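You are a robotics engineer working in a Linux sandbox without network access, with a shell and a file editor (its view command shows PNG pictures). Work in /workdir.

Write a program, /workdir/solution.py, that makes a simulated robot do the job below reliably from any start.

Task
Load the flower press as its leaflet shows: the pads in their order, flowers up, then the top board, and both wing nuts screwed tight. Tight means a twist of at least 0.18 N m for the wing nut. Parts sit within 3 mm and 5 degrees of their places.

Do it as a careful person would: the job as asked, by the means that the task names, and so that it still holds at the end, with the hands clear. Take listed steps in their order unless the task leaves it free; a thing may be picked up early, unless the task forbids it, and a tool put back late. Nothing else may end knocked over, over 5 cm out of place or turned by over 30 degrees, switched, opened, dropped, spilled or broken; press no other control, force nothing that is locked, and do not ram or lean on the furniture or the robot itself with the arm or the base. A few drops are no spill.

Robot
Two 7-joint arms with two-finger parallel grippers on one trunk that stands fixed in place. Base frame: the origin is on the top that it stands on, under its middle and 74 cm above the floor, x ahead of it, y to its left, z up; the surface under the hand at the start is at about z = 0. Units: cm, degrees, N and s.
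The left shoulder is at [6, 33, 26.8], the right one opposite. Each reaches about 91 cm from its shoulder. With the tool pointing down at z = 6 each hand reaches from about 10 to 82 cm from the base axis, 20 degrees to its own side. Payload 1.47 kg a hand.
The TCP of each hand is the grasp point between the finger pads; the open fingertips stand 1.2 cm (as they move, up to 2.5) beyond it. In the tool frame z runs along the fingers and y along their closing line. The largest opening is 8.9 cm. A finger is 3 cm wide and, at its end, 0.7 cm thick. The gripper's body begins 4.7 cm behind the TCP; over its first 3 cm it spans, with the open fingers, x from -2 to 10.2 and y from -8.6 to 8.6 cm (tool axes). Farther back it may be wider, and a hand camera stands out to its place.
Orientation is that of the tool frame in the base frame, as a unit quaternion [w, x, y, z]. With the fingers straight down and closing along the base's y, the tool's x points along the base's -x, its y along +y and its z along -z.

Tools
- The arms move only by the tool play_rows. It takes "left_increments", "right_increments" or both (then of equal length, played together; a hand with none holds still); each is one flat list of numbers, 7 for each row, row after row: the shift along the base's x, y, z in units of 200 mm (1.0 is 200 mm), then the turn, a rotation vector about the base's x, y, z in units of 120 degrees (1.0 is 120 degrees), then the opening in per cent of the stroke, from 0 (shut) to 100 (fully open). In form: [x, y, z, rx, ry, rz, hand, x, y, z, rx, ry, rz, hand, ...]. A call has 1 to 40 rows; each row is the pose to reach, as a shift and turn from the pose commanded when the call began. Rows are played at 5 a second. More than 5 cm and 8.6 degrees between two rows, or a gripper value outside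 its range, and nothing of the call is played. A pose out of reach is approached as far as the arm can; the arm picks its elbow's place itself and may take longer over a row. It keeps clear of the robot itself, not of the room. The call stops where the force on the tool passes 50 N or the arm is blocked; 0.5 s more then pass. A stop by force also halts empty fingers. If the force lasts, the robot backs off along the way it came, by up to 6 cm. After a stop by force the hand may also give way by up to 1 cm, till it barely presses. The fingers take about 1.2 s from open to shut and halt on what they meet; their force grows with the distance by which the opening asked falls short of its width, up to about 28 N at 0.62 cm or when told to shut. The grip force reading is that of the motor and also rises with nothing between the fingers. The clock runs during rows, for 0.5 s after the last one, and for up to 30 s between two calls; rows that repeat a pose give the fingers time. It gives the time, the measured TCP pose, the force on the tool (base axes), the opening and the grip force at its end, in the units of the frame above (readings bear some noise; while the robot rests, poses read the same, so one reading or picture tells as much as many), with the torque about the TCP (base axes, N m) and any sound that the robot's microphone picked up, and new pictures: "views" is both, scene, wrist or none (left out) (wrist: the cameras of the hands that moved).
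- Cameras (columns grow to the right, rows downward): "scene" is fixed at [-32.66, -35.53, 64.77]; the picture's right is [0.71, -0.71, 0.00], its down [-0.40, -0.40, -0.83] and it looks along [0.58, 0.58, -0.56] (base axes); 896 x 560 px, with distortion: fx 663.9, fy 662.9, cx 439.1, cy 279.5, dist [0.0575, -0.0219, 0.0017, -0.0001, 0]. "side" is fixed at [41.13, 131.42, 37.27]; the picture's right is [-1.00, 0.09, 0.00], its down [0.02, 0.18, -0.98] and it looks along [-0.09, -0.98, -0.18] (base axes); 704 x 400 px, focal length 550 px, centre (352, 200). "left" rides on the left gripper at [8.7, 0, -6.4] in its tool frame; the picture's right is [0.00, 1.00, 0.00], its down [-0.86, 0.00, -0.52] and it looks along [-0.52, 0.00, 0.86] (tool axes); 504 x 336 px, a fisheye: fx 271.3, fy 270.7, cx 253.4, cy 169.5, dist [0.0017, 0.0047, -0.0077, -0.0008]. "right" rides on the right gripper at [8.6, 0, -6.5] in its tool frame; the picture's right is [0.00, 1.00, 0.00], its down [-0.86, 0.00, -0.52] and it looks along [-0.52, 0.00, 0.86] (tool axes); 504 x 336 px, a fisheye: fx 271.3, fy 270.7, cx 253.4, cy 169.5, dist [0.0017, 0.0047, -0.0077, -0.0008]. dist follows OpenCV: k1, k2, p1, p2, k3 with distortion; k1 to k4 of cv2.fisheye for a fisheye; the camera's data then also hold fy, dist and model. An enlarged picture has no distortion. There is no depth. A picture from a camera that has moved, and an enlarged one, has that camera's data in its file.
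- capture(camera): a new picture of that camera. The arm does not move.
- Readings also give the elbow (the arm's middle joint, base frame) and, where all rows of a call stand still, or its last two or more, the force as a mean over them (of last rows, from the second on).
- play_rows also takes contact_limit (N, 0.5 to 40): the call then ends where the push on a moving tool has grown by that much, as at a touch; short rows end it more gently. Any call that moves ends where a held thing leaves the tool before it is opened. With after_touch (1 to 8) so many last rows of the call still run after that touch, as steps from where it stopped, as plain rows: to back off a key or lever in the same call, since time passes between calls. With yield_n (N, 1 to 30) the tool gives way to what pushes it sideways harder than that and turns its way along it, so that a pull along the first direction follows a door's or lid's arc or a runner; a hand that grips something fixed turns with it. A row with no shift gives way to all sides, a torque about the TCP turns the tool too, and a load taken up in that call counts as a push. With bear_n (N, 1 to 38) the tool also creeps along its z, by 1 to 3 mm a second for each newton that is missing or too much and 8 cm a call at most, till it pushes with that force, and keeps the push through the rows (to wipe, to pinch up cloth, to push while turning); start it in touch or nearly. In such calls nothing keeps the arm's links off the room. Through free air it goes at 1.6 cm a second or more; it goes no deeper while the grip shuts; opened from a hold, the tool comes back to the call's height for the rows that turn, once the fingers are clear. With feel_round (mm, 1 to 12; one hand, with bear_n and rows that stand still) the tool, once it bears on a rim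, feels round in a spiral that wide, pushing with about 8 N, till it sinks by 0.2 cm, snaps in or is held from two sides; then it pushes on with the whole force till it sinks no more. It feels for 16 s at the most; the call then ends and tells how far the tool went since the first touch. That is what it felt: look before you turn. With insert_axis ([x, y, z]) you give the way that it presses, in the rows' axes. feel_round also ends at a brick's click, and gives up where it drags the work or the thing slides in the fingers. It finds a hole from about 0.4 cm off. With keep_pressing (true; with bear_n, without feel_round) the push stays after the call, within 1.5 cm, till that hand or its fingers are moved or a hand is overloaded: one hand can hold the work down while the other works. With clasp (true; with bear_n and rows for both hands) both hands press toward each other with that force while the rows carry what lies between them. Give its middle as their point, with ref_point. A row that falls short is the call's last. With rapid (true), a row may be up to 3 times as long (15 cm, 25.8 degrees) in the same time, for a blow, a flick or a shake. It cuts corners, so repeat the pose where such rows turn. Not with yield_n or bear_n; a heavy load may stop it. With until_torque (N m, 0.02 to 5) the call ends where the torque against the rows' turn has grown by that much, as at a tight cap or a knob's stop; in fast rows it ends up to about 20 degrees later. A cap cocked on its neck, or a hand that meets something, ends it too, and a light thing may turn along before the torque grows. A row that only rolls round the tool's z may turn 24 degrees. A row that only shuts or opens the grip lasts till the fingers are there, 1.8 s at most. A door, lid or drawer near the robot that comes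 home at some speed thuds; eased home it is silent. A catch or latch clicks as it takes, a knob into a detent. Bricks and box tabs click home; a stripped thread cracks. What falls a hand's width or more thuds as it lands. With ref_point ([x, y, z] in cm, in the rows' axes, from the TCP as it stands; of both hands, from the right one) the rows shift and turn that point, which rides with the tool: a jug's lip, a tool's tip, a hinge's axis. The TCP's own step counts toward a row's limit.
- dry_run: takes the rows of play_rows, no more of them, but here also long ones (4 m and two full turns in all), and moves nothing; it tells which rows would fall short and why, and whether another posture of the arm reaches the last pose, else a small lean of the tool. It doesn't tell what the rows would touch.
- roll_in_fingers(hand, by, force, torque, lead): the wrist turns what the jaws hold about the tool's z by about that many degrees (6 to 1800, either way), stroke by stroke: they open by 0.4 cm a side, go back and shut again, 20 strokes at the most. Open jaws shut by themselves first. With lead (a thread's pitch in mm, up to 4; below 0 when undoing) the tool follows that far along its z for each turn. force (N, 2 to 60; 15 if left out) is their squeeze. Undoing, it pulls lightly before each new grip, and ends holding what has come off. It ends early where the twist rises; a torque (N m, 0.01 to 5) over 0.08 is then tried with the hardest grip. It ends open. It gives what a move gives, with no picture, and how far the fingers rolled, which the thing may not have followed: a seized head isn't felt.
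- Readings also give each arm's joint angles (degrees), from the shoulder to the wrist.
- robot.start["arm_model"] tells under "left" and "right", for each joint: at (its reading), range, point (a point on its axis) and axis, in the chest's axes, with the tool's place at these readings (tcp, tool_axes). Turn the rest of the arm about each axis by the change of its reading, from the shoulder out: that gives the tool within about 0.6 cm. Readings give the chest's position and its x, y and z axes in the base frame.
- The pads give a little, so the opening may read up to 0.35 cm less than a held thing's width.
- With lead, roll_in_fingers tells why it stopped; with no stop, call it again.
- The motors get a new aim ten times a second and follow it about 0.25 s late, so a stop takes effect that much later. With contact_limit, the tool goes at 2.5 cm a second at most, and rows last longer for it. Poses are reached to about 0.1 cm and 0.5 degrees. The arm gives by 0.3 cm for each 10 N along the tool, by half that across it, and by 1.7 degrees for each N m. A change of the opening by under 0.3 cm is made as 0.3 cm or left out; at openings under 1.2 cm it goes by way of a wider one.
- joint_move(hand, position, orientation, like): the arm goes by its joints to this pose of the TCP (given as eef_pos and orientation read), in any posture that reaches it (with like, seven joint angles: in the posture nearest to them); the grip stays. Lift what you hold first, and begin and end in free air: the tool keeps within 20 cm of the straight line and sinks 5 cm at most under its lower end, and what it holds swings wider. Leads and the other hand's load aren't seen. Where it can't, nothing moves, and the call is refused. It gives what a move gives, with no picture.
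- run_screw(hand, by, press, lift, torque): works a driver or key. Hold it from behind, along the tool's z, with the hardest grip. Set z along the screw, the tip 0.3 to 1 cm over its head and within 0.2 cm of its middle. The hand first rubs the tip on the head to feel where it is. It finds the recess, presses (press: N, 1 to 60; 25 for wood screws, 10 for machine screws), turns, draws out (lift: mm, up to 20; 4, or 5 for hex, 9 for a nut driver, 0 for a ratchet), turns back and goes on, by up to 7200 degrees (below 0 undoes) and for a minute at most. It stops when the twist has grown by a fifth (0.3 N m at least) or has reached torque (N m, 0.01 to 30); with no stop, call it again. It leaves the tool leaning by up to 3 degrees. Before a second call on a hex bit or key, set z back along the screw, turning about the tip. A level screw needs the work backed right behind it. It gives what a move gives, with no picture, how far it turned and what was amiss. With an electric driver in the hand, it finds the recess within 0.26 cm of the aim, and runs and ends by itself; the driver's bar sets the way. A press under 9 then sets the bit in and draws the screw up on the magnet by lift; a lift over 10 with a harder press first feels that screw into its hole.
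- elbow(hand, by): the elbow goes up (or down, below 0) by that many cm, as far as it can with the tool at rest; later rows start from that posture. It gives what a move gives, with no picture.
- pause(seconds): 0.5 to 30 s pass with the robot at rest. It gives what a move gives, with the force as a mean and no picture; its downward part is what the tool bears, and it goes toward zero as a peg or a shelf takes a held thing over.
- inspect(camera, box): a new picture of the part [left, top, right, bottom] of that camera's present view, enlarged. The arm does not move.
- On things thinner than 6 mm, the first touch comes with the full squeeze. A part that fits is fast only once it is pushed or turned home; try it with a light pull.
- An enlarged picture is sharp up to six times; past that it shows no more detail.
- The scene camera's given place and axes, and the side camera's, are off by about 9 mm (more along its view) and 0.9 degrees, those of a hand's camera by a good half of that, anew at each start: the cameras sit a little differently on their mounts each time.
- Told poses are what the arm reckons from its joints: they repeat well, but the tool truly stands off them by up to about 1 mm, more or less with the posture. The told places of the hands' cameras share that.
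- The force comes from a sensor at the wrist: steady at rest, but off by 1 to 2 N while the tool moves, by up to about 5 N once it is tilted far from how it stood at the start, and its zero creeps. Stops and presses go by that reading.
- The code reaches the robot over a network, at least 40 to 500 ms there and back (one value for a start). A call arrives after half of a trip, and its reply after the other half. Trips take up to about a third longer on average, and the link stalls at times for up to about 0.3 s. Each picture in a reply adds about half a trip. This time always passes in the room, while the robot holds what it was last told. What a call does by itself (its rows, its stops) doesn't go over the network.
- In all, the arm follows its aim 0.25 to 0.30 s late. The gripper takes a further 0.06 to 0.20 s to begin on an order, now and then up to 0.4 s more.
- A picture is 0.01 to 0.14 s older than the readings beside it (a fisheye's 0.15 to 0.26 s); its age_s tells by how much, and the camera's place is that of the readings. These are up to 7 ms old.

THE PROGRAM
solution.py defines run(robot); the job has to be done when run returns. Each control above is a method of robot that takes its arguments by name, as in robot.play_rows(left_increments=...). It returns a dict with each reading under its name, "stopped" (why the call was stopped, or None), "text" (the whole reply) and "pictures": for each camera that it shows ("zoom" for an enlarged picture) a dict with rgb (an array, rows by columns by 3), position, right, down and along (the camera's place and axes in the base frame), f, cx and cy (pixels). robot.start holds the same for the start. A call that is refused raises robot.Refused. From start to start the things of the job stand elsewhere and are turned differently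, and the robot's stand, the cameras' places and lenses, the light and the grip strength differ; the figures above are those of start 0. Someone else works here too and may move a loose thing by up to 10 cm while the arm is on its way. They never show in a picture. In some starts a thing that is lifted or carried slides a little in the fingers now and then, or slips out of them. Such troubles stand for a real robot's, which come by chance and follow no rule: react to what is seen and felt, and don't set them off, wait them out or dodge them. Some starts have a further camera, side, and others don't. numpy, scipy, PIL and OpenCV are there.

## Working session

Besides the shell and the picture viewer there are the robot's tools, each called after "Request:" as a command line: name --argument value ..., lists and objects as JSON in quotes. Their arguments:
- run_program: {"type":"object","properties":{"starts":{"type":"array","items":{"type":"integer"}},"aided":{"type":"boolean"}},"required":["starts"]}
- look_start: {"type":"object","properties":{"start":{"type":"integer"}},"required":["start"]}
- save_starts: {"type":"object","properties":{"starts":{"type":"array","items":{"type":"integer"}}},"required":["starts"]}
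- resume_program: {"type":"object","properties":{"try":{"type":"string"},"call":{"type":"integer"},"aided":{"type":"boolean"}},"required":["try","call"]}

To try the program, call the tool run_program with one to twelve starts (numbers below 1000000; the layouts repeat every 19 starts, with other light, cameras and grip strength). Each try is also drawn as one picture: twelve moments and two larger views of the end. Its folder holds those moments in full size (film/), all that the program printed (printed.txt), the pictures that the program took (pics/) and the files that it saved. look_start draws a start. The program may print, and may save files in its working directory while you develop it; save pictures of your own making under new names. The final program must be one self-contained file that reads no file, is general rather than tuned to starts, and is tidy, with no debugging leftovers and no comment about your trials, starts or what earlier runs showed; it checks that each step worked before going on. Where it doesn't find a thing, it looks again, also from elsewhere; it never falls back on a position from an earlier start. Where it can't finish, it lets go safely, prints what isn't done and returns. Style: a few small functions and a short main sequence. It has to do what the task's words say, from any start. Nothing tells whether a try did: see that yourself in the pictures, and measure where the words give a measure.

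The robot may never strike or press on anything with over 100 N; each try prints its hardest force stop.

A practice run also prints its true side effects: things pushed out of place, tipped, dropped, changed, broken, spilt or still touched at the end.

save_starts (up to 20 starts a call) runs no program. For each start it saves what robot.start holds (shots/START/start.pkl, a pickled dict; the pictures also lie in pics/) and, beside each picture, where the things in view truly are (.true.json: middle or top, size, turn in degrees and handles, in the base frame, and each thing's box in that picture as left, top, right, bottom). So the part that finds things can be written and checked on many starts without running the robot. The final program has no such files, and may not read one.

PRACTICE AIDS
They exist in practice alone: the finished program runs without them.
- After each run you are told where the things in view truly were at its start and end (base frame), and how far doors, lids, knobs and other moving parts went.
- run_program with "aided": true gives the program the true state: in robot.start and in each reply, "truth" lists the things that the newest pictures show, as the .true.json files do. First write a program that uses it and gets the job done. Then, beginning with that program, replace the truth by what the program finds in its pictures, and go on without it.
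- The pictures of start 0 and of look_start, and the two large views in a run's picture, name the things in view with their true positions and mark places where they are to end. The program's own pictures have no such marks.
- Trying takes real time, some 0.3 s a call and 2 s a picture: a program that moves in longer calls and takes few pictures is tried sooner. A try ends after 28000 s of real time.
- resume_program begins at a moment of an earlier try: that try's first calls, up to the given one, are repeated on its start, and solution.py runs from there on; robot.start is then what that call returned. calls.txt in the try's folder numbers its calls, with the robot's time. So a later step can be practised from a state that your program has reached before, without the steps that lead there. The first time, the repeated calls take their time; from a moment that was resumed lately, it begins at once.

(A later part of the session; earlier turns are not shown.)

```bash
cd /workdir && ls && cat dev/xlib.py && cat dev/e6.py && cat dev/vis.py; nproc; free -g
```

```text
dev
pics
runs
shots
show_truth.py
solution.py
start0
v
import numpy as np, pickle, time, cv2
from scipy.spatial.transform import Rotation as Rot
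SH={'left':np.array([6.,33.]),'right':np.array([6.,-33.])}
def down(yaw):
    c,s=np.cos(np.radians(yaw)),np.sin(np.radians(yaw))
    return np.array([[c,s,0],[s,-c,0],[0,0,-1.]])
def rot(axis,deg): 
    axis=np.array(axis,float); return Rot.from_rotvec(axis/np.linalg.norm(axis)*np.radians(deg)).as_matrix()
def wrap(a): return (a+180)%360-180
def yaw_of(R):
    y=R[:,1]; return np.degrees(np.arctan2(y[0],-y[1]))
class X:
    def __init__(s,robot):
        s.robot=robot; s.r=dict(robot.start); s.grip={h:min(100,s.r[h+'_finger_gap']/8.88*100) if s.r[h+'_finger_force']<5 else 0 for h in SH}; s.log=[]; s.cmd={h:s.pose(h) for h in SH}; np.set_printoptions(precision=3,suppress=True)
    def call(s,name,**k):
        r=getattr(s.robot,name)(**k); s.r.update({a:b for a,b in r.items()}); return r
    def pose(s,h):
        q=s.r[h+'_orientation']; return np.array(s.r[h+'_eef_pos']),Rot.from_quat(q[1:]+q[:1]).as_matrix()
    def say(s,h,tag=''):
        p,R=s.pose(h); r=s.r
        print(tag,'t',r['clock'],'p',p,'yaw %.1f'%yaw_of(R),'z',R[:,2].round(3),'F',r[h+'_wrist_force'],'M',r[h+'_moment'],'gap',r[h+'_finger_gap'],r[h+'_finger_force'],'J',r[h+'_joint angles'],'STOP' if r['stopped'] else '')
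        ex=[l for l in r['text'].split('\n') if not l.startswith(('left_','right_','clock','chest')) and 'joints allow' not in l]
        if ex: print('    ',[e[:260] for e in ex])
    def move(s,h,p=None,R=None,grip=None,step=4.5,ang=8.0,hold=0,spin=None,**k):
        p0,R0=s.cmd[h]
        p=p0 if p is None else np.array(p,float); R=R0 if R is None else R
        if grip is not None: s.grip[h]=grip
        dy=wrap(yaw_of(R)-yaw_of(R0))
        az=lambda q:np.degrees(np.arctan2(*(q[:2]-SH[h])[::-1]))
        rel=s.r[h+'_joint angles'][6]*(1 if h=='left' else -1)-wrap(az(p)-az(p0))
        dy=min((dy-360,dy,dy+360),key=lambda d:abs(rel+d)+.05*abs(d)) if spin is None else spin
        rest=Rot.from_matrix(rot([0,0,1],-dy)@R@R0.T).as_rotvec()
        n=int(max(1,np.ceil(np.linalg.norm(p-p0)/step),np.ceil((abs(dy)+np.degrees(np.linalg.norm(rest)))/ang)))
        poses=[(p0+(p-p0)*i/n,rot([0,0,1],dy*i/n)@Rot.from_rotvec(rest*i/n).as_matrix()@R0) for i in range(1,n+1)]
        poses+=[poses[-1]]*hold
        pb,Rb=p0,R0
        ch=20 if abs(dy)>170 else 40
        for i in range(0,len(poses),ch):
            rows=[]
            for q,Q in poses[i:i+ch]:
                rows+=[*((q-pb)/20),*(np.degrees(Rot.from_matrix(Q@Rb.T).as_rotvec())/120),s.grip[h]]
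            r=s.call('play_rows',**{h+'_increments':[float(v) for v in rows]},**k)
            pb,Rb=q,Q
            s.cmd[h]=(q,Q)
            if r['stopped']:
                s.cmd[h]=s.pose(h); break
        return r
    def by(s,h,d,**k): return s.move(h,s.cmd[h][0]+np.array(d,float),spin=0,**k)
    def gripto(s,h,cm): return s.move(h,grip=min(100,cm/8.88*100),spin=0,hold=2)
    def pic(s,cam,box=None,tag=''):
        r=s.robot.capture(camera=cam) if box is None else s.robot.inspect(camera=cam,box=[int(v) for v in box])
        p=r['pictures'][cam if box is None else 'zoom']
        s.log.append(dict(tag=tag,cam=cam,pic=p,read={k:v for k,v in s.r.items() if k not in('pictures','arm_model')},truth=r.get('truth')))
        cv2.imwrite(f'x_{len(s.log)-1:02d}_{tag}.png',p['rgb'][...,::-1])
        return p
    def zoom(s,cam,P,half,tag=''):
        c=None
        if cam in('scene','side'):
            if not hasattr(s,cam): setattr(s,cam,s.robot.start['pictures'].get(cam) or s.pic(cam))
            c=getattr(s,cam)
        if c is None:
            p,R=s.pose(cam); a=np.radians(31.17)
            c=dict(position=p+R@[8.6,0,-6.5],right=R[:,1],down=R@[-np.cos(a),0,-np.sin(a)],along=R@[-np.sin(a),0,np.cos(a)],f=271.3,cx=253.4,cy=169.5,model='fisheye')
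        d=np.array(P)-c['position']; x,y,z=d@c['right'],d@c['down'],d@c['along']
        r=np.hypot(x,y)+1e-9; k=(np.arctan2(r,z)/r if c.get('model')=='fisheye' else 1/z)*c['f']
        u,v=c['cx']+x*k,c['cy']+y*k; w=half/np.linalg.norm(d)*c['f']
        return s.pic(cam,[u-w,v-w,u+w,v+w],tag)
    def save(s): pickle.dump(s.log,open('log.pkl','wb'))
    def thing(s,name,i=0): return [t for t in s.r['truth'] if t['name']==name][i]
    def fine(s,h,p,R,n=3):
        for i in range(n):
            q,Q=s.pose(h); e=np.array(p)-q; E=R@Q.T; a=np.degrees(Rot.from_matrix(E).as_rotvec())
            print('   fine',e,a)
            if np.abs(e).max()<.03 and np.abs(a).max()<.15: break
            s.move(h,s.cmd[h][0]+e,E@s.cmd[h][1],spin=wrap(yaw_of(E@s.cmd[h][1])-yaw_of(s.cmd[h][1])))
def tip(gap): return 1.2+np.sqrt(30.25-(gap/2-.87)**2)-4.19

def nuts(x): return [(t['centre'],t['yaw'],t['tilt']) for t in x.r['truth'] if t['name'] in('wing nut','press base')]
def roll(x,h,deg,dz=0,grip=None,step=22.5,**k):
    p,R=x.cmd[h]
    return x.move(h,p+[0,0,dz],rot([0,0,1],-deg)@R,grip=grip,ang=step+.01,spin=-deg,**k)
def regrip(x,h,z,back=180):
    p,R=x.cmd[h]; rows=[0,0,0,0,0,0,54]; n=8
    for i in range(1,n+1): rows+=[0,0,(z-p[2])/20*i/n,0,0,back/120*i/n,54]
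    rows+=rows[-7:-1]+[0]
    x.call('play_rows',**{h+'_increments':[float(v) for v in rows]}); x.grip[h]=0
    x.cmd[h]=(np.r_[p[:2],z],rot([0,0,1],back)@R)
def short(x,h,tag):
    r=x.r; print(tag,r['clock'],r[h+'_eef_pos'],'yaw %.1f'%yaw_of(x.pose(h)[1]),'F',r[h+'_wrist_force'],'M',r[h+'_moment'],r[h+'_finger_gap'],(r['stopped'] or '')[:90],[t for t in nuts(x) if t[0][2]>4])
def sync(x,h):
    p,R=x.pose(h); F=np.array(x.r[h+'_wrist_force']); x.cmd[h]=(p-F*[.015,.015,.03],R)
class Kin:
    def __init__(s,m,side):
        s.m={k:np.array(v) for k,v in m.items()}; s.sg=np.sign(s.m['axis'][0][2]); s.base=s.m['point'][0][:2]
        s.ax=s.m['axis']/np.linalg.norm(s.m['axis'],axis=1)[:,None]
    def fk(s,q):
        R=np.eye(3); t=np.array([0,0,26.8]); A=[];P=[]
        for E,a,p in zip(Rot.from_rotvec(s.ax*np.radians(q-s.m['at'])[:,None]).as_matrix(),s.ax,s.m['point']):
            A.append(R@a); P.append(R@p+t); t=t+R@(p-E@p); R=R@E
        p=R@s.m['tcp']+t; A=np.array(A)
        return p,R@s.m['tool_axes'].T,np.vstack([np.cross(A,p-np.array(P)).T,A.T*10])
    def ik(s,p,R):
        d=np.array(p)[:2]-s.base; az=np.degrees(np.arctan2(d[1],d[0]))
        q=np.array([s.sg*az,0,0,125,0,55,-s.sg*wrap(yaw_of(R)-az)]); free=[0,1,3,4,5,6]
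        for _ in range(30):
            a,B,J=s.fk(q); e=np.r_[p-a,10*Rot.from_matrix(R@B.T).as_rotvec()]
            if np.linalg.norm(e)<.02: break
            J=J[:,free]; dq=np.degrees(np.linalg.solve(J.T@J+.5*np.eye(6),J.T@e)); q[free]+=dq*min(1,25/np.abs(dq).max())
        else: return None
        q[6]=wrap(q[6])
        return q if (q>s.m['range'][:,0]+5).all() and (q<s.m['range'][:,1]-5).all() else None
def travel(x,h,p,R,tag=''):
    if not hasattr(x,'kin'): x.kin={k:Kin(v,k) for k,v in x.robot.start['arm_model'].items()}
    p=np.array(p,float); q=x.kin[h].ik(p,R); t=x.r['clock']; q0=np.array(x.r[h+'_joint angles'])
    if q is None: print('NO IK',p,yaw_of(R)); x.move(h,p,R); return
    w=Rot.from_matrix(R).as_quat()
    x.call('joint_move',hand=h,position=p.tolist(),orientation=[w[3],*w[:3]],like=q.tolist()); x.cmd[h]=(p,R)
    a,B=x.pose(h)
    print('   travel',tag,'dt %.1f'%(x.r['clock']-t),'dq %.0f'%np.abs(q-q0).max(),'err',a-p,np.degrees(Rot.from_matrix(B@R.T).as_rotvec()).round(1),'qerr',(np.array(x.r[h+'_joint angles'])-q).round(0),'sag %.1f'%(min(p[2],x.kin[h].fk(q0)[0][2])-min(x.kin[h].fk(q0+(q-q0)*k/8)[0][2] for k in range(9))),x.r['stopped'] or '')
def tilt(yaw,t):
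    R=down(yaw); return rot(R[:,1],t)@R
def unit(yaw): return np.array([np.cos(np.radians(yaw)),np.sin(np.radians(yaw)),0])
L='left'; Rt='right'; F=np.diag([1.,-1,-1])
def ik2(s,p,R):
    d=np.array(p)[:2]-s.base; az=np.degrees(np.arctan2(d[1],d[0])); rel=wrap(yaw_of(R)-az)
    for q,fix in((np.array([s.sg*az,0,0,125,0,55,-s.sg*rel]),2),(np.array([s.sg*az+85,-14,-72,160,150,-26,-s.sg*rel-140]),4)):
        free=[i for i in range(7) if i!=fix]
        for _ in range(40):
            a,B,J=s.fk(q); e=np.r_[p-a,10*Rot.from_matrix(R@B.T).as_rotvec()]
            if np.linalg.norm(e)<.02: break
            J=J[:,free]; dq=np.degrees(np.linalg.solve(J.T@J+.5*np.eye(6),J.T@e)); q[free]+=dq*min(1,25/np.abs(dq).max())
        else: continue
        q[6]=wrap(q[6])
        if (q>s.m['range'][:,0]+5).all() and (q<s.m['range'][:,1]-5).all(): return q
        if q[3]<170 or s.sg>0: return None
Kin.ik=ik2
def tpose(x,t):
    c=np.array(t['centre']); u=unit(t['yaw']); R=np.array([u,np.cross([0,0,1],u),[0,0,1]]).T
    if t['tilt']:
        s=np.sign(u@(np.array(x.board)-c)); R=rot(R[:,1],-s*t['tilt'])@R
    return c,R
def okay(x,h,p,R): return x.kin[h].ik(np.array(p),R) is not None
def seen(x,name):
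    for t in x.r['truth']: x.known[t['name']]=t
    return x.known[name]
def trav(x,h,p,R,q=None):
    if q is None: return travel(x,h,p,R)
    k=x.kin[h]; old=k.ik; k.ik=lambda *a:q; travel(x,h,p,R); k.ik=old
def rel(x):
    T=x.r['truth']; b=[t for t in T if t['name'] in('press base','top board')]
    return [(t['centre'],t['yaw']) for t in T if t['name']=='wing nut' and t['centre'][2]>5], b[0]['yaw'] if b else None
def brief(x,tag):
    r=x.r; print(tag,r['clock'],r['left_eef_pos'],'yaw %.1f'%yaw_of(x.pose(L)[1]),'F',r['left_wrist_force'],'Mz',r['left_moment'][2],'gap',r['left_finger_gap'],'RF',r['right_wrist_force'],(r['stopped'] or '')[11:55],rel(x),[l for l in r['text'].split('\n') if 'sound' in l or 'crack' in l or 'micro' in l])
def ladder(x,tqs):
    for tq in tqs:
        x.cmd[L]=(x.cmd[L][0],down(yaw_of(x.pose(L)[1])))
        if x.r['left_joint angles'][6]<-125:
            x.gripto(L,4.8); roll(x,L,-170); x.gripto(L,0); print('regrip')
        r=roll(x,L,44,step=2,until_torque=tq); brief(x,'tq %.2f'%tq)
        x.cmd[L]=(x.cmd[L][0],down(yaw_of(x.pose(L)[1]))); roll(x,L,-5,step=2.5); brief(x,'   back')
def run(robot):
    x=X(robot); x.known={}; x.board=seen(x,'craft board')['centre']; x.nuts=[np.array(t['centre'][:2]+[t['yaw'],t['tilt'],t['centre'][2]]) for t in x.r['truth'] if t['name']=='wing nut']
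    try:
        park=lambda:travel(x,Rt,[27,-33,56],down(0))
        park()
        for p,yaw,t in [([26,44,26],0,25),([24,18,26],0,25),([24,-12,26],0,25),([27,20,26],-160,15),([28,0,26],-90,20)]:
            travel(x,L,p,tilt(yaw,t)); x.pic(L,tag='L')
        b=seen(x,'press base'); c=np.array(b['centre']); u=unit(b['yaw'])
        if np.linalg.norm((c+u*7.5)[:2]-SH[L])<np.linalg.norm((c-u*7.5)[:2]-SH[L]): u=-u
        bolt=c+u*7.5+[0,0,1.5]; a=np.degrees(np.arctan2(u[1],u[0]))
        pts=[n[:2] for n in x.nuts]+[np.array(t['centre'][:2])+unit(t['yaw'])[:2]*k for n,t in x.known.items() if 'pad' in n or n=='top board' for k in(-5,0,5)]
        best=None
        for sx in range(22,36):
            for sy in range(-26,int(x.board[1]-22.5-5)):
                if min(np.hypot(max(0,abs(p[0]-sx)-9),max(0,abs(p[1]-sy)-3)) for p in pts)>7 and (best is None or np.hypot(sx-28,sy)<best[0]): best=(np.hypot(sx-28,sy),sx,sy)
        spot=np.array([best[1],best[2],0.]) if best else np.array([28,-26,0.]); print('spot',spot)
        out=(bolt[:2]-SH[L]); R=max((down(a+90),down(a-90)),key=lambda R:R[:2,0]@out); q=x.kin[L].ik(bolt,R)
        travel(x,L,bolt+[0,0,14],R) if q[4]<100 else trav(x,L,bolt+[0,0,14],R,q)
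        x.gripto(L,5); x.pic(L,tag='base'); x.move(L,bolt+[0,0,6],R); x.say(L,'above')
        x.move(L,bolt,R,step=1,contact_limit=6); x.gripto(L,0); x.say(L,'grip'); x.by(L,[0,0,7]); x.say(L,'lift'); print(seen(x,'press base'))
        turn=min((wrap(-a),wrap(180-a)),key=abs); T=rot([0,0,1],turn); g=spot+T@u*7.5+[0,0,bolt[2]+7]
        travel(x,L,g,T@R); print(seen(x,'press base')); x.pic(L,tag='basecarry')
        x.move(L,g-[0,0,9],T@R,step=.5,contact_limit=5); x.gripto(L,5); x.by(L,[0,0,9]); b=seen(x,'press base'); print(b)
        travel(x,L,np.r_[b['centre'][:2],16],down(0)); x.pic(L,tag='press')
        for k,name in enumerate(['buttercup pad','cornflower pad','dog rose pad','plain pad','top board']):
          for attempt in range(4):
            c,R=tpose(x,seen(x,name)); th=1.2 if k==4 else .9; flip=0
            if not okay(x,L,c+[0,0,2],R@F): R=R@rot([0,0,1],180); flip=180
            g=c+R[:,2]*(2.28-th/2); q=x.kin[L].ik(g,R@F)
            trav(x,L,g+R[:,2]*9,R@F,q); x.gripto(L,7); x.pic(L,tag='pre%d'%k); c,R=tpose(x,seen(x,name)); R=R@rot([0,0,1],flip); g=c+R[:,2]*(2.28-th/2)
            x.move(L,g+R[:,2]*3,R@F); x.move(L,g,R@F,step=.5,contact_limit=6); x.gripto(L,0); x.say(L,'grip'); x.by(L,[0,0,9])
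            if x.r['left_finger_gap']<5: print('LOST'); x.gripto(L,8.8); x.pic(L,tag='lost'); continue
            b=seen(x,'press base'); yaw=wrap(2*b['yaw'])/2+flip; c=np.array(b['centre']); v=unit(wrap(2*b['yaw'])/2+90)
            travel(x,L,np.r_[c[:2],12]+v*7-down(yaw)[:,0]*2,down(yaw)); x.pic(L,tag='side%d'%k)
            if x.r['left_finger_gap']<5: print('LOST'); x.gripto(L,8.8); x.by(L,[0,0,8]); x.pic(L,tag='lost'); continue
            b=seen(x,'press base'); yaw=wrap(2*b['yaw'])/2+flip; c=np.array(b['centre'])
            x.move(L,np.r_[c[:2],11.3],down(yaw))
            x.move(L,np.r_[c[:2],3.5+.9*k],down(yaw),step=.5,contact_limit=6); x.say(L,'put'); x.gripto(L,7.5); x.move(L,np.r_[c[:2],15],down(yaw)); x.pic(L,tag='placed%d'%k); print(seen(x,name)); break
        b=seen(x,'press base'); c=np.array(b['centre']); yaw=wrap(2*b['yaw'])/2; R=tilt(yaw,10); g=np.r_[c[:2],0.7]-R[:,2]*2.16
        x.gripto(L,8); travel(x,L,g+[0,0,10],R); x.move(L,g,R,step=.5,contact_limit=6); x.gripto(L,0); x.say(L,'pressgrip'); x.by(L,[0,0,4]); print(seen(x,'press base'))
        sy=next(sy for sy in range(int(x.board[1]-22.5+5),40) if min(np.hypot(max(0,abs(n[0]-32)-9),max(0,abs(n[1]-sy)-3)) for n in x.nuts)>7)
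        R=tilt(0,10); g=np.array([32,sy,1.5])-R[:,2]*2.16; travel(x,L,g+[0,0,3.2],R); x.move(L,g-[0,0,1],R,step=.5,contact_limit=8); x.say(L,'pressput'); x.gripto(L,8); x.by(L,[0,0,12]); x.pic(L,tag='press'); print(seen(x,'press base'),seen(x,'top board'))
        for k,n in enumerate(x.nuts):
            R=next((R for R in(down(n[2]),down(n[2]+180)) if okay(x,L,[n[0],n[1],3],R)),None)
            g=np.array([n[0],n[1],n[4]-1.1+2.68]); q=x.kin[L].ik(g,R)
            for attempt in range(1):
                trav(x,L,g+[0,0,8],R,q); x.gripto(L,4); x.zoom(L,[n[0],n[1],n[4]],3.2,'nut')
                x.move(L,g+[0,0,2.5],R); x.move(L,g,R,step=.5,contact_limit=6); x.gripto(L,0); x.say(L,'nut'); x.by(L,[0,0,11])
            if not 1.6<x.r['left_finger_gap']<2: print('nut lost'); continue
            b=seen(x,'press base'); u=unit(wrap(2*b['yaw'])/2)*(2*k-1); c=np.array(b['centre'])+u*7.5; R=down(90)
            travel(x,L,np.r_[c[:2],14],R); x.move(L,np.r_[c[:2],13.3],R); x.pic(L,tag='nutover'); x.zoom(L,np.r_[c[:2],9.8],3.2,'nutover')
            x.move(L,np.r_[c[:2],10.3],R,step=.3,contact_limit=4); brief(x,'touch')
            if x.pose(L)[0][2]>11:
                x.move(L,spin=0,hold=4,bear_n=6,feel_round=3); x.say(L,'feel'); sync(x,L)
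            roll(x,L,180,bear_n=4); brief(x,'first'); z=x.pose(L)[0][2]; sync(x,L); x.cmd[L]=(x.cmd[L][0],down(-90))
            if z>11.1: print('not on'); x.by(L,[0,0,5]); break
            Rf=tilt(np.degrees(np.arctan2(-u[1],-u[0])),-15); f=np.r_[(c-u*15)[:2],7.2]
            try:
                travel(x,Rt,f+[0,-14,12],Rf); travel(x,Rt,f+[0,0,8],Rf); x.move(Rt,f,Rf,grip=90,step=1,contact_limit=6); x.gripto(Rt,6.1); x.say(Rt,'fence')
            except robot.Refused as e: print('REFUSED',e)
            for i in range(16):
                regrip(x,L,max(z,9.9)); x.cmd[L]=(x.cmd[L][0],down(90)); r=roll(x,L,180,dz=-.0625,until_torque=.1); z-=.0625
                if r['stopped'] or i%4==0: brief(x,'roll%d'%i)
                if r['stopped']: break
            ladder(x,(.1,.15,.2,.25,.3) if k==0 else (.1,.2,.3,.2,.4,.5,.6,.7,.8))
            x.gripto(L,4.8); x.by(L,[0,0,6]); x.pic(L,tag='done'); x.zoom(L,np.r_[c[:2],8.3],3.2,'done')
            x.gripto(Rt,8); x.by(Rt,[0,0,9]); travel(x,Rt,f+[0,-14,12],Rf); park()
    finally: x.save()
import numpy as np, cv2, pickle
from scipy.spatial.transform import Rotation as Rot
from scipy.optimize import least_squares
class View:
    def __init__(s,pic,mount=None):
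        s.pic=pic; s.rgb=np.asarray(pic['rgb']).astype(np.float32)
        s.R0=Rot.from_matrix(np.array([pic['right'],pic['down'],pic['along']]).T).as_matrix(); s.p0=np.array(pic['position'],float)
        s.mount(np.zeros(6) if mount is None else mount)
    def mount(s,m):
        s.p=s.p0+s.R0@m[:3]; s.R=s.R0@Rot.from_rotvec(np.radians(m[3:])).as_matrix(); return s
    def project(s,P):
        c=(np.asarray(P,float)-s.p)@s.R; pic=s.pic
        r=np.hypot(c[...,0],c[...,1])+1e-12
        if pic.get('model')=='fisheye':
            t=np.arctan2(r,c[...,2]); k=t*np.polyval([*pic['dist'][::-1],1],np.minimum(t,1.2)**2)/r
        else: k=1/np.maximum(c[...,2],1e-3)
        return c[...,:2]*k[...,None]*[pic['f'],pic.get('fy',pic['f'])]+[pic['cx'],pic['cy']]
    def ray(s,uv):
        pic=s.pic; q=(np.asarray(uv,float)-[pic['cx'],pic['cy']])/[pic['f'],pic.get('fy',pic['f'])]
        if pic.get('model')=='fisheye':
            r=np.linalg.norm(q,axis=-1,keepdims=True)+1e-12; t=r
            for _ in range(5): t=r/np.polyval([*pic['dist'][::-1],1],t*t)
            d=np.concatenate([q/r*np.sin(t),np.cos(t)],-1)
        else:
            d=np.concatenate([q,np.ones(q.shape[:-1]+(1,))],-1); d/=np.linalg.norm(d,axis=-1,keepdims=True)
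        return d@s.R.T
    def at(s,uv,z):
        d=s.ray(uv); return s.p+d*((z-s.p[2])/d[...,2:])
    def sample(s,uv,img=None):
        uv=np.asarray(uv,np.float32)
        return cv2.remap(s.rgb if img is None else img,uv[...,0],uv[...,1],cv2.INTER_LINEAR)
def grid(x0,x1,y0,y1,z,res):
    X,Y=np.meshgrid(np.arange(x0,x1,res),np.arange(y0,y1,res),indexing='ij'); return np.dstack([X,Y,np.full(X.shape,z)])
def tracks(views,G):
    orth=[];ok=[]
    for v in views:
        uv=v.project(G); o=v.sample(uv); orth.append(cv2.cvtColor(o,cv2.COLOR_RGB2GRAY))
        ok.append(cv2.erode(((uv[...,0]>3)&(uv[...,0]<500)&(uv[...,1]>3)&(uv[...,1]<np.where((abs(uv[...,0]-253)<70),290,195))).astype(np.uint8),np.ones((21,21))))
    res=G[1,0,0]-G[0,0,0]; out=[]
    for c in cv2.goodFeaturesToTrack(orth[0],150,.03,8,mask=ok[0],blockSize=5)[:,0].astype(int):
        u,w=c; h,m=9,24
        if min(u,w)<m or u>=G.shape[1]-m or w>=G.shape[0]-m: continue
        t={0:views[0].project(G[w,u])}
        for k in range(1,len(views)):
            if not ok[k][w,u]: continue
            s=cv2.matchTemplate(orth[k][w-m:w+m+1,u-m:u+m+1],orth[0][w-h:w+h+1,u-h:u+h+1],cv2.TM_CCOEFF_NORMED)
            i,j=np.unravel_index(s.argmax(),s.shape)
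            if s[i,j]<.85 or min(i,j)==0 or max(i,j)==len(s)-1: continue
            g=np.array([s[i+1,j]-s[i-1,j],s[i,j+1]-s[i,j-1]])/2
            xy=(s[i+1,j+1]+s[i-1,j-1]-s[i+1,j-1]-s[i-1,j+1])/4
            H=np.array([[s[i+1,j]+s[i-1,j]-2*s[i,j],xy],[xy,s[i,j+1]+s[i,j-1]-2*s[i,j]]])
            if np.linalg.eigvalsh(H).max()>-.01: continue
            d=np.array([i,j])-(m-h)-np.linalg.solve(H,g)
            t[k]=views[k].project(G[w,u]+[*(d*res),0])
        if len(t)>=3: out.append(t)
    return out,orth
def calib(views,T,prior=np.array([.3,.3,.3,.5,.5,.5]),m0=np.zeros(6)):
    UV=np.zeros((len(views),len(T),2)); W=np.zeros((len(views),len(T)))
    for i,t in enumerate(T):
        for k,uv in t.items(): UV[k,i]=uv; W[k,i]=1
    def resid(m,W,full=False):
        D=np.array([v.mount(m).ray(uv) for v,uv in zip(views,UV)]); C=np.array([v.p for v in views])
        A=(np.eye(3)-D[...,None]*D[...,None,:])*W[...,None,None]
        P=np.linalg.solve(A.sum(0)+1e-9*np.eye(3),np.einsum('knij,kj->ni',A,C)[...,None])[...,0]
        e=np.array([v.project(P) for v in views])-UV
        return (e,P) if full else np.r_[(e*np.sqrt(W)[...,None]).ravel()/3,m/prior]
    m=m0; w=W.copy()
    for s in (4,2,1,.7,.5,.5):
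        m=least_squares(resid,m,args=(w,)).x
        e,P=resid(m,w,True); w=W/(1+(e**2).sum(-1)/s**2)**2
    return m,P,e,W,w
2
               total        used        free      shared  buff/cache   available
Mem:               3           0           3           0           0           3
Swap:              0           0           0
```

```bash
cd /workdir && ls runs runs/009_start13 && grep -E "^(tq|   back|roll|first|touch|regrip|fence)" runs/009_start13/printed.txt | cut -c1-260 | head -70
```

```text
runs:
002_start0
003_start0
004_start0
005_start0
006_start0
007_start11
007_start14
007_start15
007_start7
008_start0
008_start12
008_start13
008_start16
008_start18
008_start4
008_start6
008_start9
009_start0
009_start1
009_start13
009_start15
009_start2
009_start5

runs/009_start13:
calls.txt
film
film.png
log.pkl
pics
printed.txt
solution.py
x_00_L.png
x_01_L.png
x_02_L.png
x_03_L.png
x_04_L.png
x_05_base.png
x_06_basecarry.png
x_07_press.png
x_08_pre0.png
x_09_side0.png
x_10_placed0.png
x_11_pre1.png
x_12_side1.png
x_13_placed1.png
x_14_pre2.png
x_15_side2.png
x_16_placed2.png
x_17_pre3.png
x_18_side3.png
x_19_placed3.png
x_20_pre4.png
x_21_side4.png
x_22_placed4.png
x_23_press.png
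x_24_nut.png
x_25_nutover.png
x_26_nutover.png
x_27_done.png
x_28_done.png
x_29_nut.png
x_30_nutover.png
x_31_nutover.png
x_32_done.png
x_33_done.png
touch 185.6 [24.52, 22.0, 10.59] yaw 89.8 F [0.3, 0.1, 1.0] Mz 0.0 gap 1.79 RF [0.1, 0.1, 0.1] row 10 (left hand): the force on the tool ch ([([24.6, 22.0, 9.0], 90.0)], -1.0) []
first 188.1 [24.51, 22.02, 10.52] yaw -90.0 F [1.8, 2.0, 0.9] Mz 0.03 gap 1.79 RF [0.1, 0.2, 0.0]  ([([24.5, 22.0, 9.0], -89.0)], 0.0) []
fence t 196.8 p [39.46 21.97  7.18] yaw 0.2 z [-0.258 -0.001 -0.966] F [0.2, 0.2, 0.3] M [-0.03, 0.01, 0.01] gap 6.08 0.0 J [53.5, 52.0, 1.7, 64.6, 11.3, 72.5, 50.2] 
roll0 203.4 [24.47, 21.97, 10.47] yaw -89.9 F [-1.4, 0.6, 0.6] Mz -0.02 gap 1.79 RF [0.2, 0.2, 0.5]  ([([24.5, 22.0, 8.9], 91.0)], 0.0) []
roll4 230.1 [24.48, 21.98, 10.22] yaw -90.2 F [-0.4, 0.0, 0.3] Mz 0.01 gap 1.79 RF [0.2, 0.1, 0.2]  ([([24.5, 22.0, 8.6], 89.0)], 0.0) []
roll8 257.5 [24.46, 22.04, 10.0] yaw -90.0 F [-0.5, 0.5, 0.5] Mz 0.02 gap 1.79 RF [0.4, 0.1, 0.3]  ([([24.5, 22.0, 8.4], 90.0)], 0.0) []
roll10 271.9 [24.5, 22.03, 9.83] yaw -88.5 F [-0.7, -0.9, 0.3] Mz -0.14 gap 1.79 RF [0.2, 0.1, 0.3] row 8 (left hand): the torque grew by the am ([([24.5, 22.1, 8.3], 93.0)], 0.0) []
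tq 0.10 272.9 [24.49, 22.04, 9.83] yaw -89.8 F [-0.5, 0.4, 0.4] Mz -0.11 gap 1.79 RF [0.3, 0.1, 0.3] row 3 (left hand): the torque grew by the am ([([24.5, 22.1, 8.3], 94.0)], 0.0) []
   back 273.9 [24.5, 22.04, 9.83] yaw -84.5 F [0.0, 0.7, 0.6] Mz -0.07 gap 1.79 RF [0.3, 0.1, 0.4]  ([([24.5, 22.1, 8.3], 100.0)], 0.0) []
tq 0.15 278.8 [24.49, 22.07, 9.83] yaw -104.8 F [-0.1, 0.8, 0.5] Mz -0.13 gap 1.77 RF [0.4, 0.0, 0.5] row 11 (left hand): the torque grew by the a ([([24.5, 22.1, 8.3], 92.0)], 0.0) []
   back 279.8 [24.49, 22.07, 9.83] yaw -99.7 F [-0.1, 0.7, 0.4] Mz -0.09 gap 1.77 RF [0.4, 0.2, 0.3]  ([([24.5, 22.1, 8.3], 98.0)], 0.0) []
tq 0.20 283.4 [24.5, 22.09, 9.79] yaw -112.6 F [0.0, 0.7, 0.4] Mz -0.1 gap 1.77 RF [0.4, 0.0, 0.4] row 8 (left hand): the torque grew by the am ([([24.5, 22.1, 8.3], 87.0)], 0.0) []
   back 284.4 [24.49, 22.07, 9.79] yaw -107.6 F [0.0, 0.3, 0.5] Mz -0.14 gap 1.77 RF [0.4, 0.0, 0.4]  ([([24.5, 22.1, 8.3], 89.0)], 0.0) []
tq 0.25 287.8 [24.51, 22.11, 9.79] yaw -120.0 F [0.2, 0.6, 0.3] Mz -0.09 gap 1.77 RF [0.5, 0.2, 0.3] row 8 (left hand): the torque grew by the am ([([24.5, 22.1, 8.3], 83.0)], 0.0) []
   back 288.8 [24.51, 22.11, 9.79] yaw -115.2 F [0.0, 0.1, 0.4] Mz -0.13 gap 1.77 RF [0.3, 0.2, 0.4]  ([([24.5, 22.1, 8.3], 83.0)], 0.0) []
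tq 0.30 295.0 [24.54, 22.14, 9.78] yaw -158.4 F [0.0, 0.4, 0.5] Mz 0.12 gap 1.79 RF [0.3, -0.2, 0.2]  ([([24.5, 22.1, 8.3], 45.0)], -2.0) []
   back 296.0 [24.52, 22.08, 9.79] yaw -154.0 F [0.8, 1.0, 0.3] Mz -0.11 gap 1.77 RF [0.4, 0.2, 0.3]  ([([24.5, 22.1, 8.3], 47.0)], -1.0) []
touch 322.1 [39.39, 21.75, 11.35] yaw 90.0 F [-0.6, 0.4, 0.6] Mz 0.0 gap 1.79 RF [0.1, -0.2, 0.1] row 8 (left hand): the force on the tool cha ([([24.5, 22.1, 8.3], 47.0), ([39.4, 21.7, 9.8], 90.0)], -1.0) []
first 328.6 [39.3, 21.66, 10.55] yaw -90.4 F [-2.9, -0.8, 3.5] Mz 0.03 gap 1.79 RF [0.1, -0.2, 0.2]  ([([24.5, 22.1, 8.3], 46.0), ([39.3, 21.7, 9.0], -90.0)], -1.0) []
fence t 339.0 p [24.44 22.04  7.16] yaw 179.2 z [ 0.258 -0.008 -0.966] F [-0.1, 0.2, 0.2] M [-0.04, 0.01, -0.01] gap 6.08 0.0 J [73.5, 30.1, 2.5, 104.2, -22.8, 44.6, -87.4] 
roll0 345.6 [39.33, 21.74, 10.44] yaw -90.0 F [0.1, 0.6, 0.3] Mz 0.02 gap 1.79 RF [0.0, 0.2, 0.2]  ([([24.5, 22.1, 8.3], 47.0), ([39.3, 21.8, 8.9], 90.0)], -1.0) []
roll4 372.7 [39.29, 21.69, 10.19] yaw -89.8 F [0.3, 0.4, 0.3] Mz 0.02 gap 1.79 RF [0.0, 0.1, 0.4]  ([([24.5, 22.1, 8.3], 47.0), ([39.3, 21.7, 8.7], 90.0)], -1.0) []
roll8 400.3 [39.29, 21.66, 10.0] yaw -90.0 F [-0.5, -0.1, 0.0] Mz -0.02 gap 1.79 RF [-0.1, 0.0, 0.4]  ([([24.5, 22.1, 8.3], 47.0), ([39.3, 21.7, 8.4], 89.0)], -1.0) []
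roll10 413.9 [39.31, 21.66, 9.9] yaw -90.2 F [-0.1, 0.6, 0.5] Mz 0.07 gap 1.79 RF [-0.2, -0.1, 0.5] row 8 (left hand): the torque grew by the am ([([24.5, 22.1, 8.3], 47.0), ([39.3, 21.7, 8.3], 89.0)], -1.0) []
tq 0.10 414.9 [39.31, 21.66, 9.9] yaw -91.5 F [-0.4, 0.5, 0.5] Mz -0.11 gap 1.79 RF [-0.2, 0.0, 0.5] row 3 (left hand): the torque grew by the am ([([24.5, 22.1, 8.3], 47.0), ([39.3, 21.7, 8.3], 87.0)], -1.0) []
   back 415.9 [39.31, 21.66, 9.9] yaw -86.3 F [-0.2, 0.7, 0.6] Mz -0.06 gap 1.79 RF [-0.2, 0.0, 0.4]  ([([24.5, 22.1, 8.3], 47.0), ([39.3, 21.7, 8.3], 92.0)], -1.0) []
tq 0.20 422.3 [39.31, 21.7, 9.89] yaw -117.7 F [0.1, 0.6, 0.6] Mz -0.13 gap 1.77 RF [-0.1, 0.1, 0.4] row 17 (left hand): the torque grew by the a ([([24.5, 22.1, 8.3], 47.0), ([39.3, 21.7, 8.3], 81.0)], -2.0) []
   back 423.3 [39.31, 21.68, 9.89] yaw -112.8 F [0.1, 0.8, 0.0] Mz -0.13 gap 1.77 RF [-0.2, 0.0, 0.4]  ([([24.5, 22.1, 8.3], 47.0), ([39.3, 21.7, 8.3], 84.0)], -2.0) []
tq 0.30 431.1 [39.31, 21.66, 9.88] yaw -156.3 F [-0.3, -0.2, 0.4] Mz 0.11 gap 1.79 RF [-0.1, 0.9, 0.3]  ([([24.5, 22.2, 8.3], 46.0), ([39.3, 21.6, 8.3], 48.0)], -2.0) []
   back 432.1 [39.3, 21.66, 9.88] yaw -151.8 F [0.0, 0.5, 0.2] Mz -0.11 gap 1.79 RF [-0.2, 0.9, 0.4]  ([([24.5, 22.2, 8.3], 46.0), ([39.3, 21.6, 8.3], 52.0)], -2.0) []
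regrip
tq 0.20 443.6 [39.34, 21.69, 9.88] yaw -25.3 F [-0.2, -0.2, 0.2] Mz 0.21 gap 1.79 RF [0.1, 0.5, 0.4]  ([([24.5, 22.2, 8.3], 46.0), ([39.3, 21.7, 8.2], -1.0)], -2.0) []
   back 444.6 [39.35, 21.69, 9.88] yaw -20.7 F [-0.5, 0.1, 0.8] Mz -0.04 gap 1.77 RF [0.0, 0.4, 0.5]  ([([24.5, 22.2, 8.3], 46.0), ([39.3, 21.7, 8.2], -1.0)], -2.0) []
tq 0.40 450.4 [39.34, 21.68, 9.86] yaw -64.1 F [-0.3, -0.2, 0.5] Mz 0.21 gap 1.79 RF [0.4, 1.1, 0.1]  ([([24.5, 22.2, 8.3], 46.0), ([39.3, 21.7, 8.2], -40.0)], -2.0) []
   back 451.4 [39.34, 21.68, 9.86] yaw -60.0 F [-0.3, 0.5, 0.5] Mz -0.08 gap 1.77 RF [0.3, 0.9, 0.2]  ([([24.5, 22.2, 8.3], 46.0), ([39.3, 21.7, 8.2], -40.0)], -2.0) []
tq 0.50 457.2 [39.32, 21.63, 9.85] yaw -103.1 F [-0.2, -1.1, 0.8] Mz 0.25 gap 1.79 RF [0.4, 1.3, 0.1]  ([([24.5, 22.2, 8.3], 46.0), ([39.3, 21.6, 8.2], -79.0)], -2.0) []
   back 458.2 [39.35, 21.7, 9.9] yaw -98.9 F [1.5, 1.1, 0.3] Mz -0.1 gap 1.77 RF [-0.1, 0.0, 0.5]  ([([24.6, 22.2, 8.3], 47.0), ([39.4, 21.8, 8.3], -78.0)], -2.0) []
tq 0.60 461.0 [39.29, 21.55, 9.86] yaw -108.0 F [0.2, -0.8, 0.4] Mz 0.16 gap 1.79 RF [0.0, 1.2, 0.4] row 6 (left hand): the torque grew by the am ([([24.5, 22.3, 8.3], 46.0), ([39.3, 21.6, 8.2], -83.0)], -3.0) []
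   back 462.0 [39.33, 21.57, 9.88] yaw -103.3 F [1.8, 1.1, 0.3] Mz -0.1 gap 1.77 RF [-0.1, -0.1, 0.4]  ([([24.6, 22.2, 8.3], 46.0), ([39.4, 21.6, 8.3], -82.0)], -2.0) []
tq 0.70 463.6 [39.27, 21.44, 9.84] yaw -109.2 F [0.1, -0.7, 0.5] Mz 0.18 gap 1.79 RF [-0.2, 1.1, 0.3] row 5 (left hand): the torque grew by the am ([([24.5, 22.4, 8.3], 45.0), ([39.3, 21.4, 8.2], -84.0)], -4.0) []
   back 464.6 [39.28, 21.46, 9.84] yaw -104.5 F [0.1, 0.4, 1.0] Mz -0.1 gap 1.77 RF [-0.4, 0.9, 0.3]  ([([24.5, 22.4, 8.3], 45.0), ([39.3, 21.4, 8.2], -84.0)], -4.0) []
tq 0.80 466.2 [39.24, 21.35, 9.84] yaw -110.6 F [-1.1, -0.5, 0.7] Mz 0.33 gap 1.79 RF [-0.2, 1.8, -0.5] row 5 (left hand): the torque grew by the am ([([24.5, 22.6, 8.3], 44.0), ([39.2, 21.3, 8.2], -85.0)], -5.0) []
   back 467.4 [39.24, 21.34, 9.84] yaw -106.1 F [-0.2, 0.5, 0.5] Mz -0.11 gap 1.77 RF [-0.5, 0.9, 0.1]  ([([24.5, 22.6, 8.3], 44.0), ([39.2, 21.3, 8.2], -84.0)], -5.0) []
```

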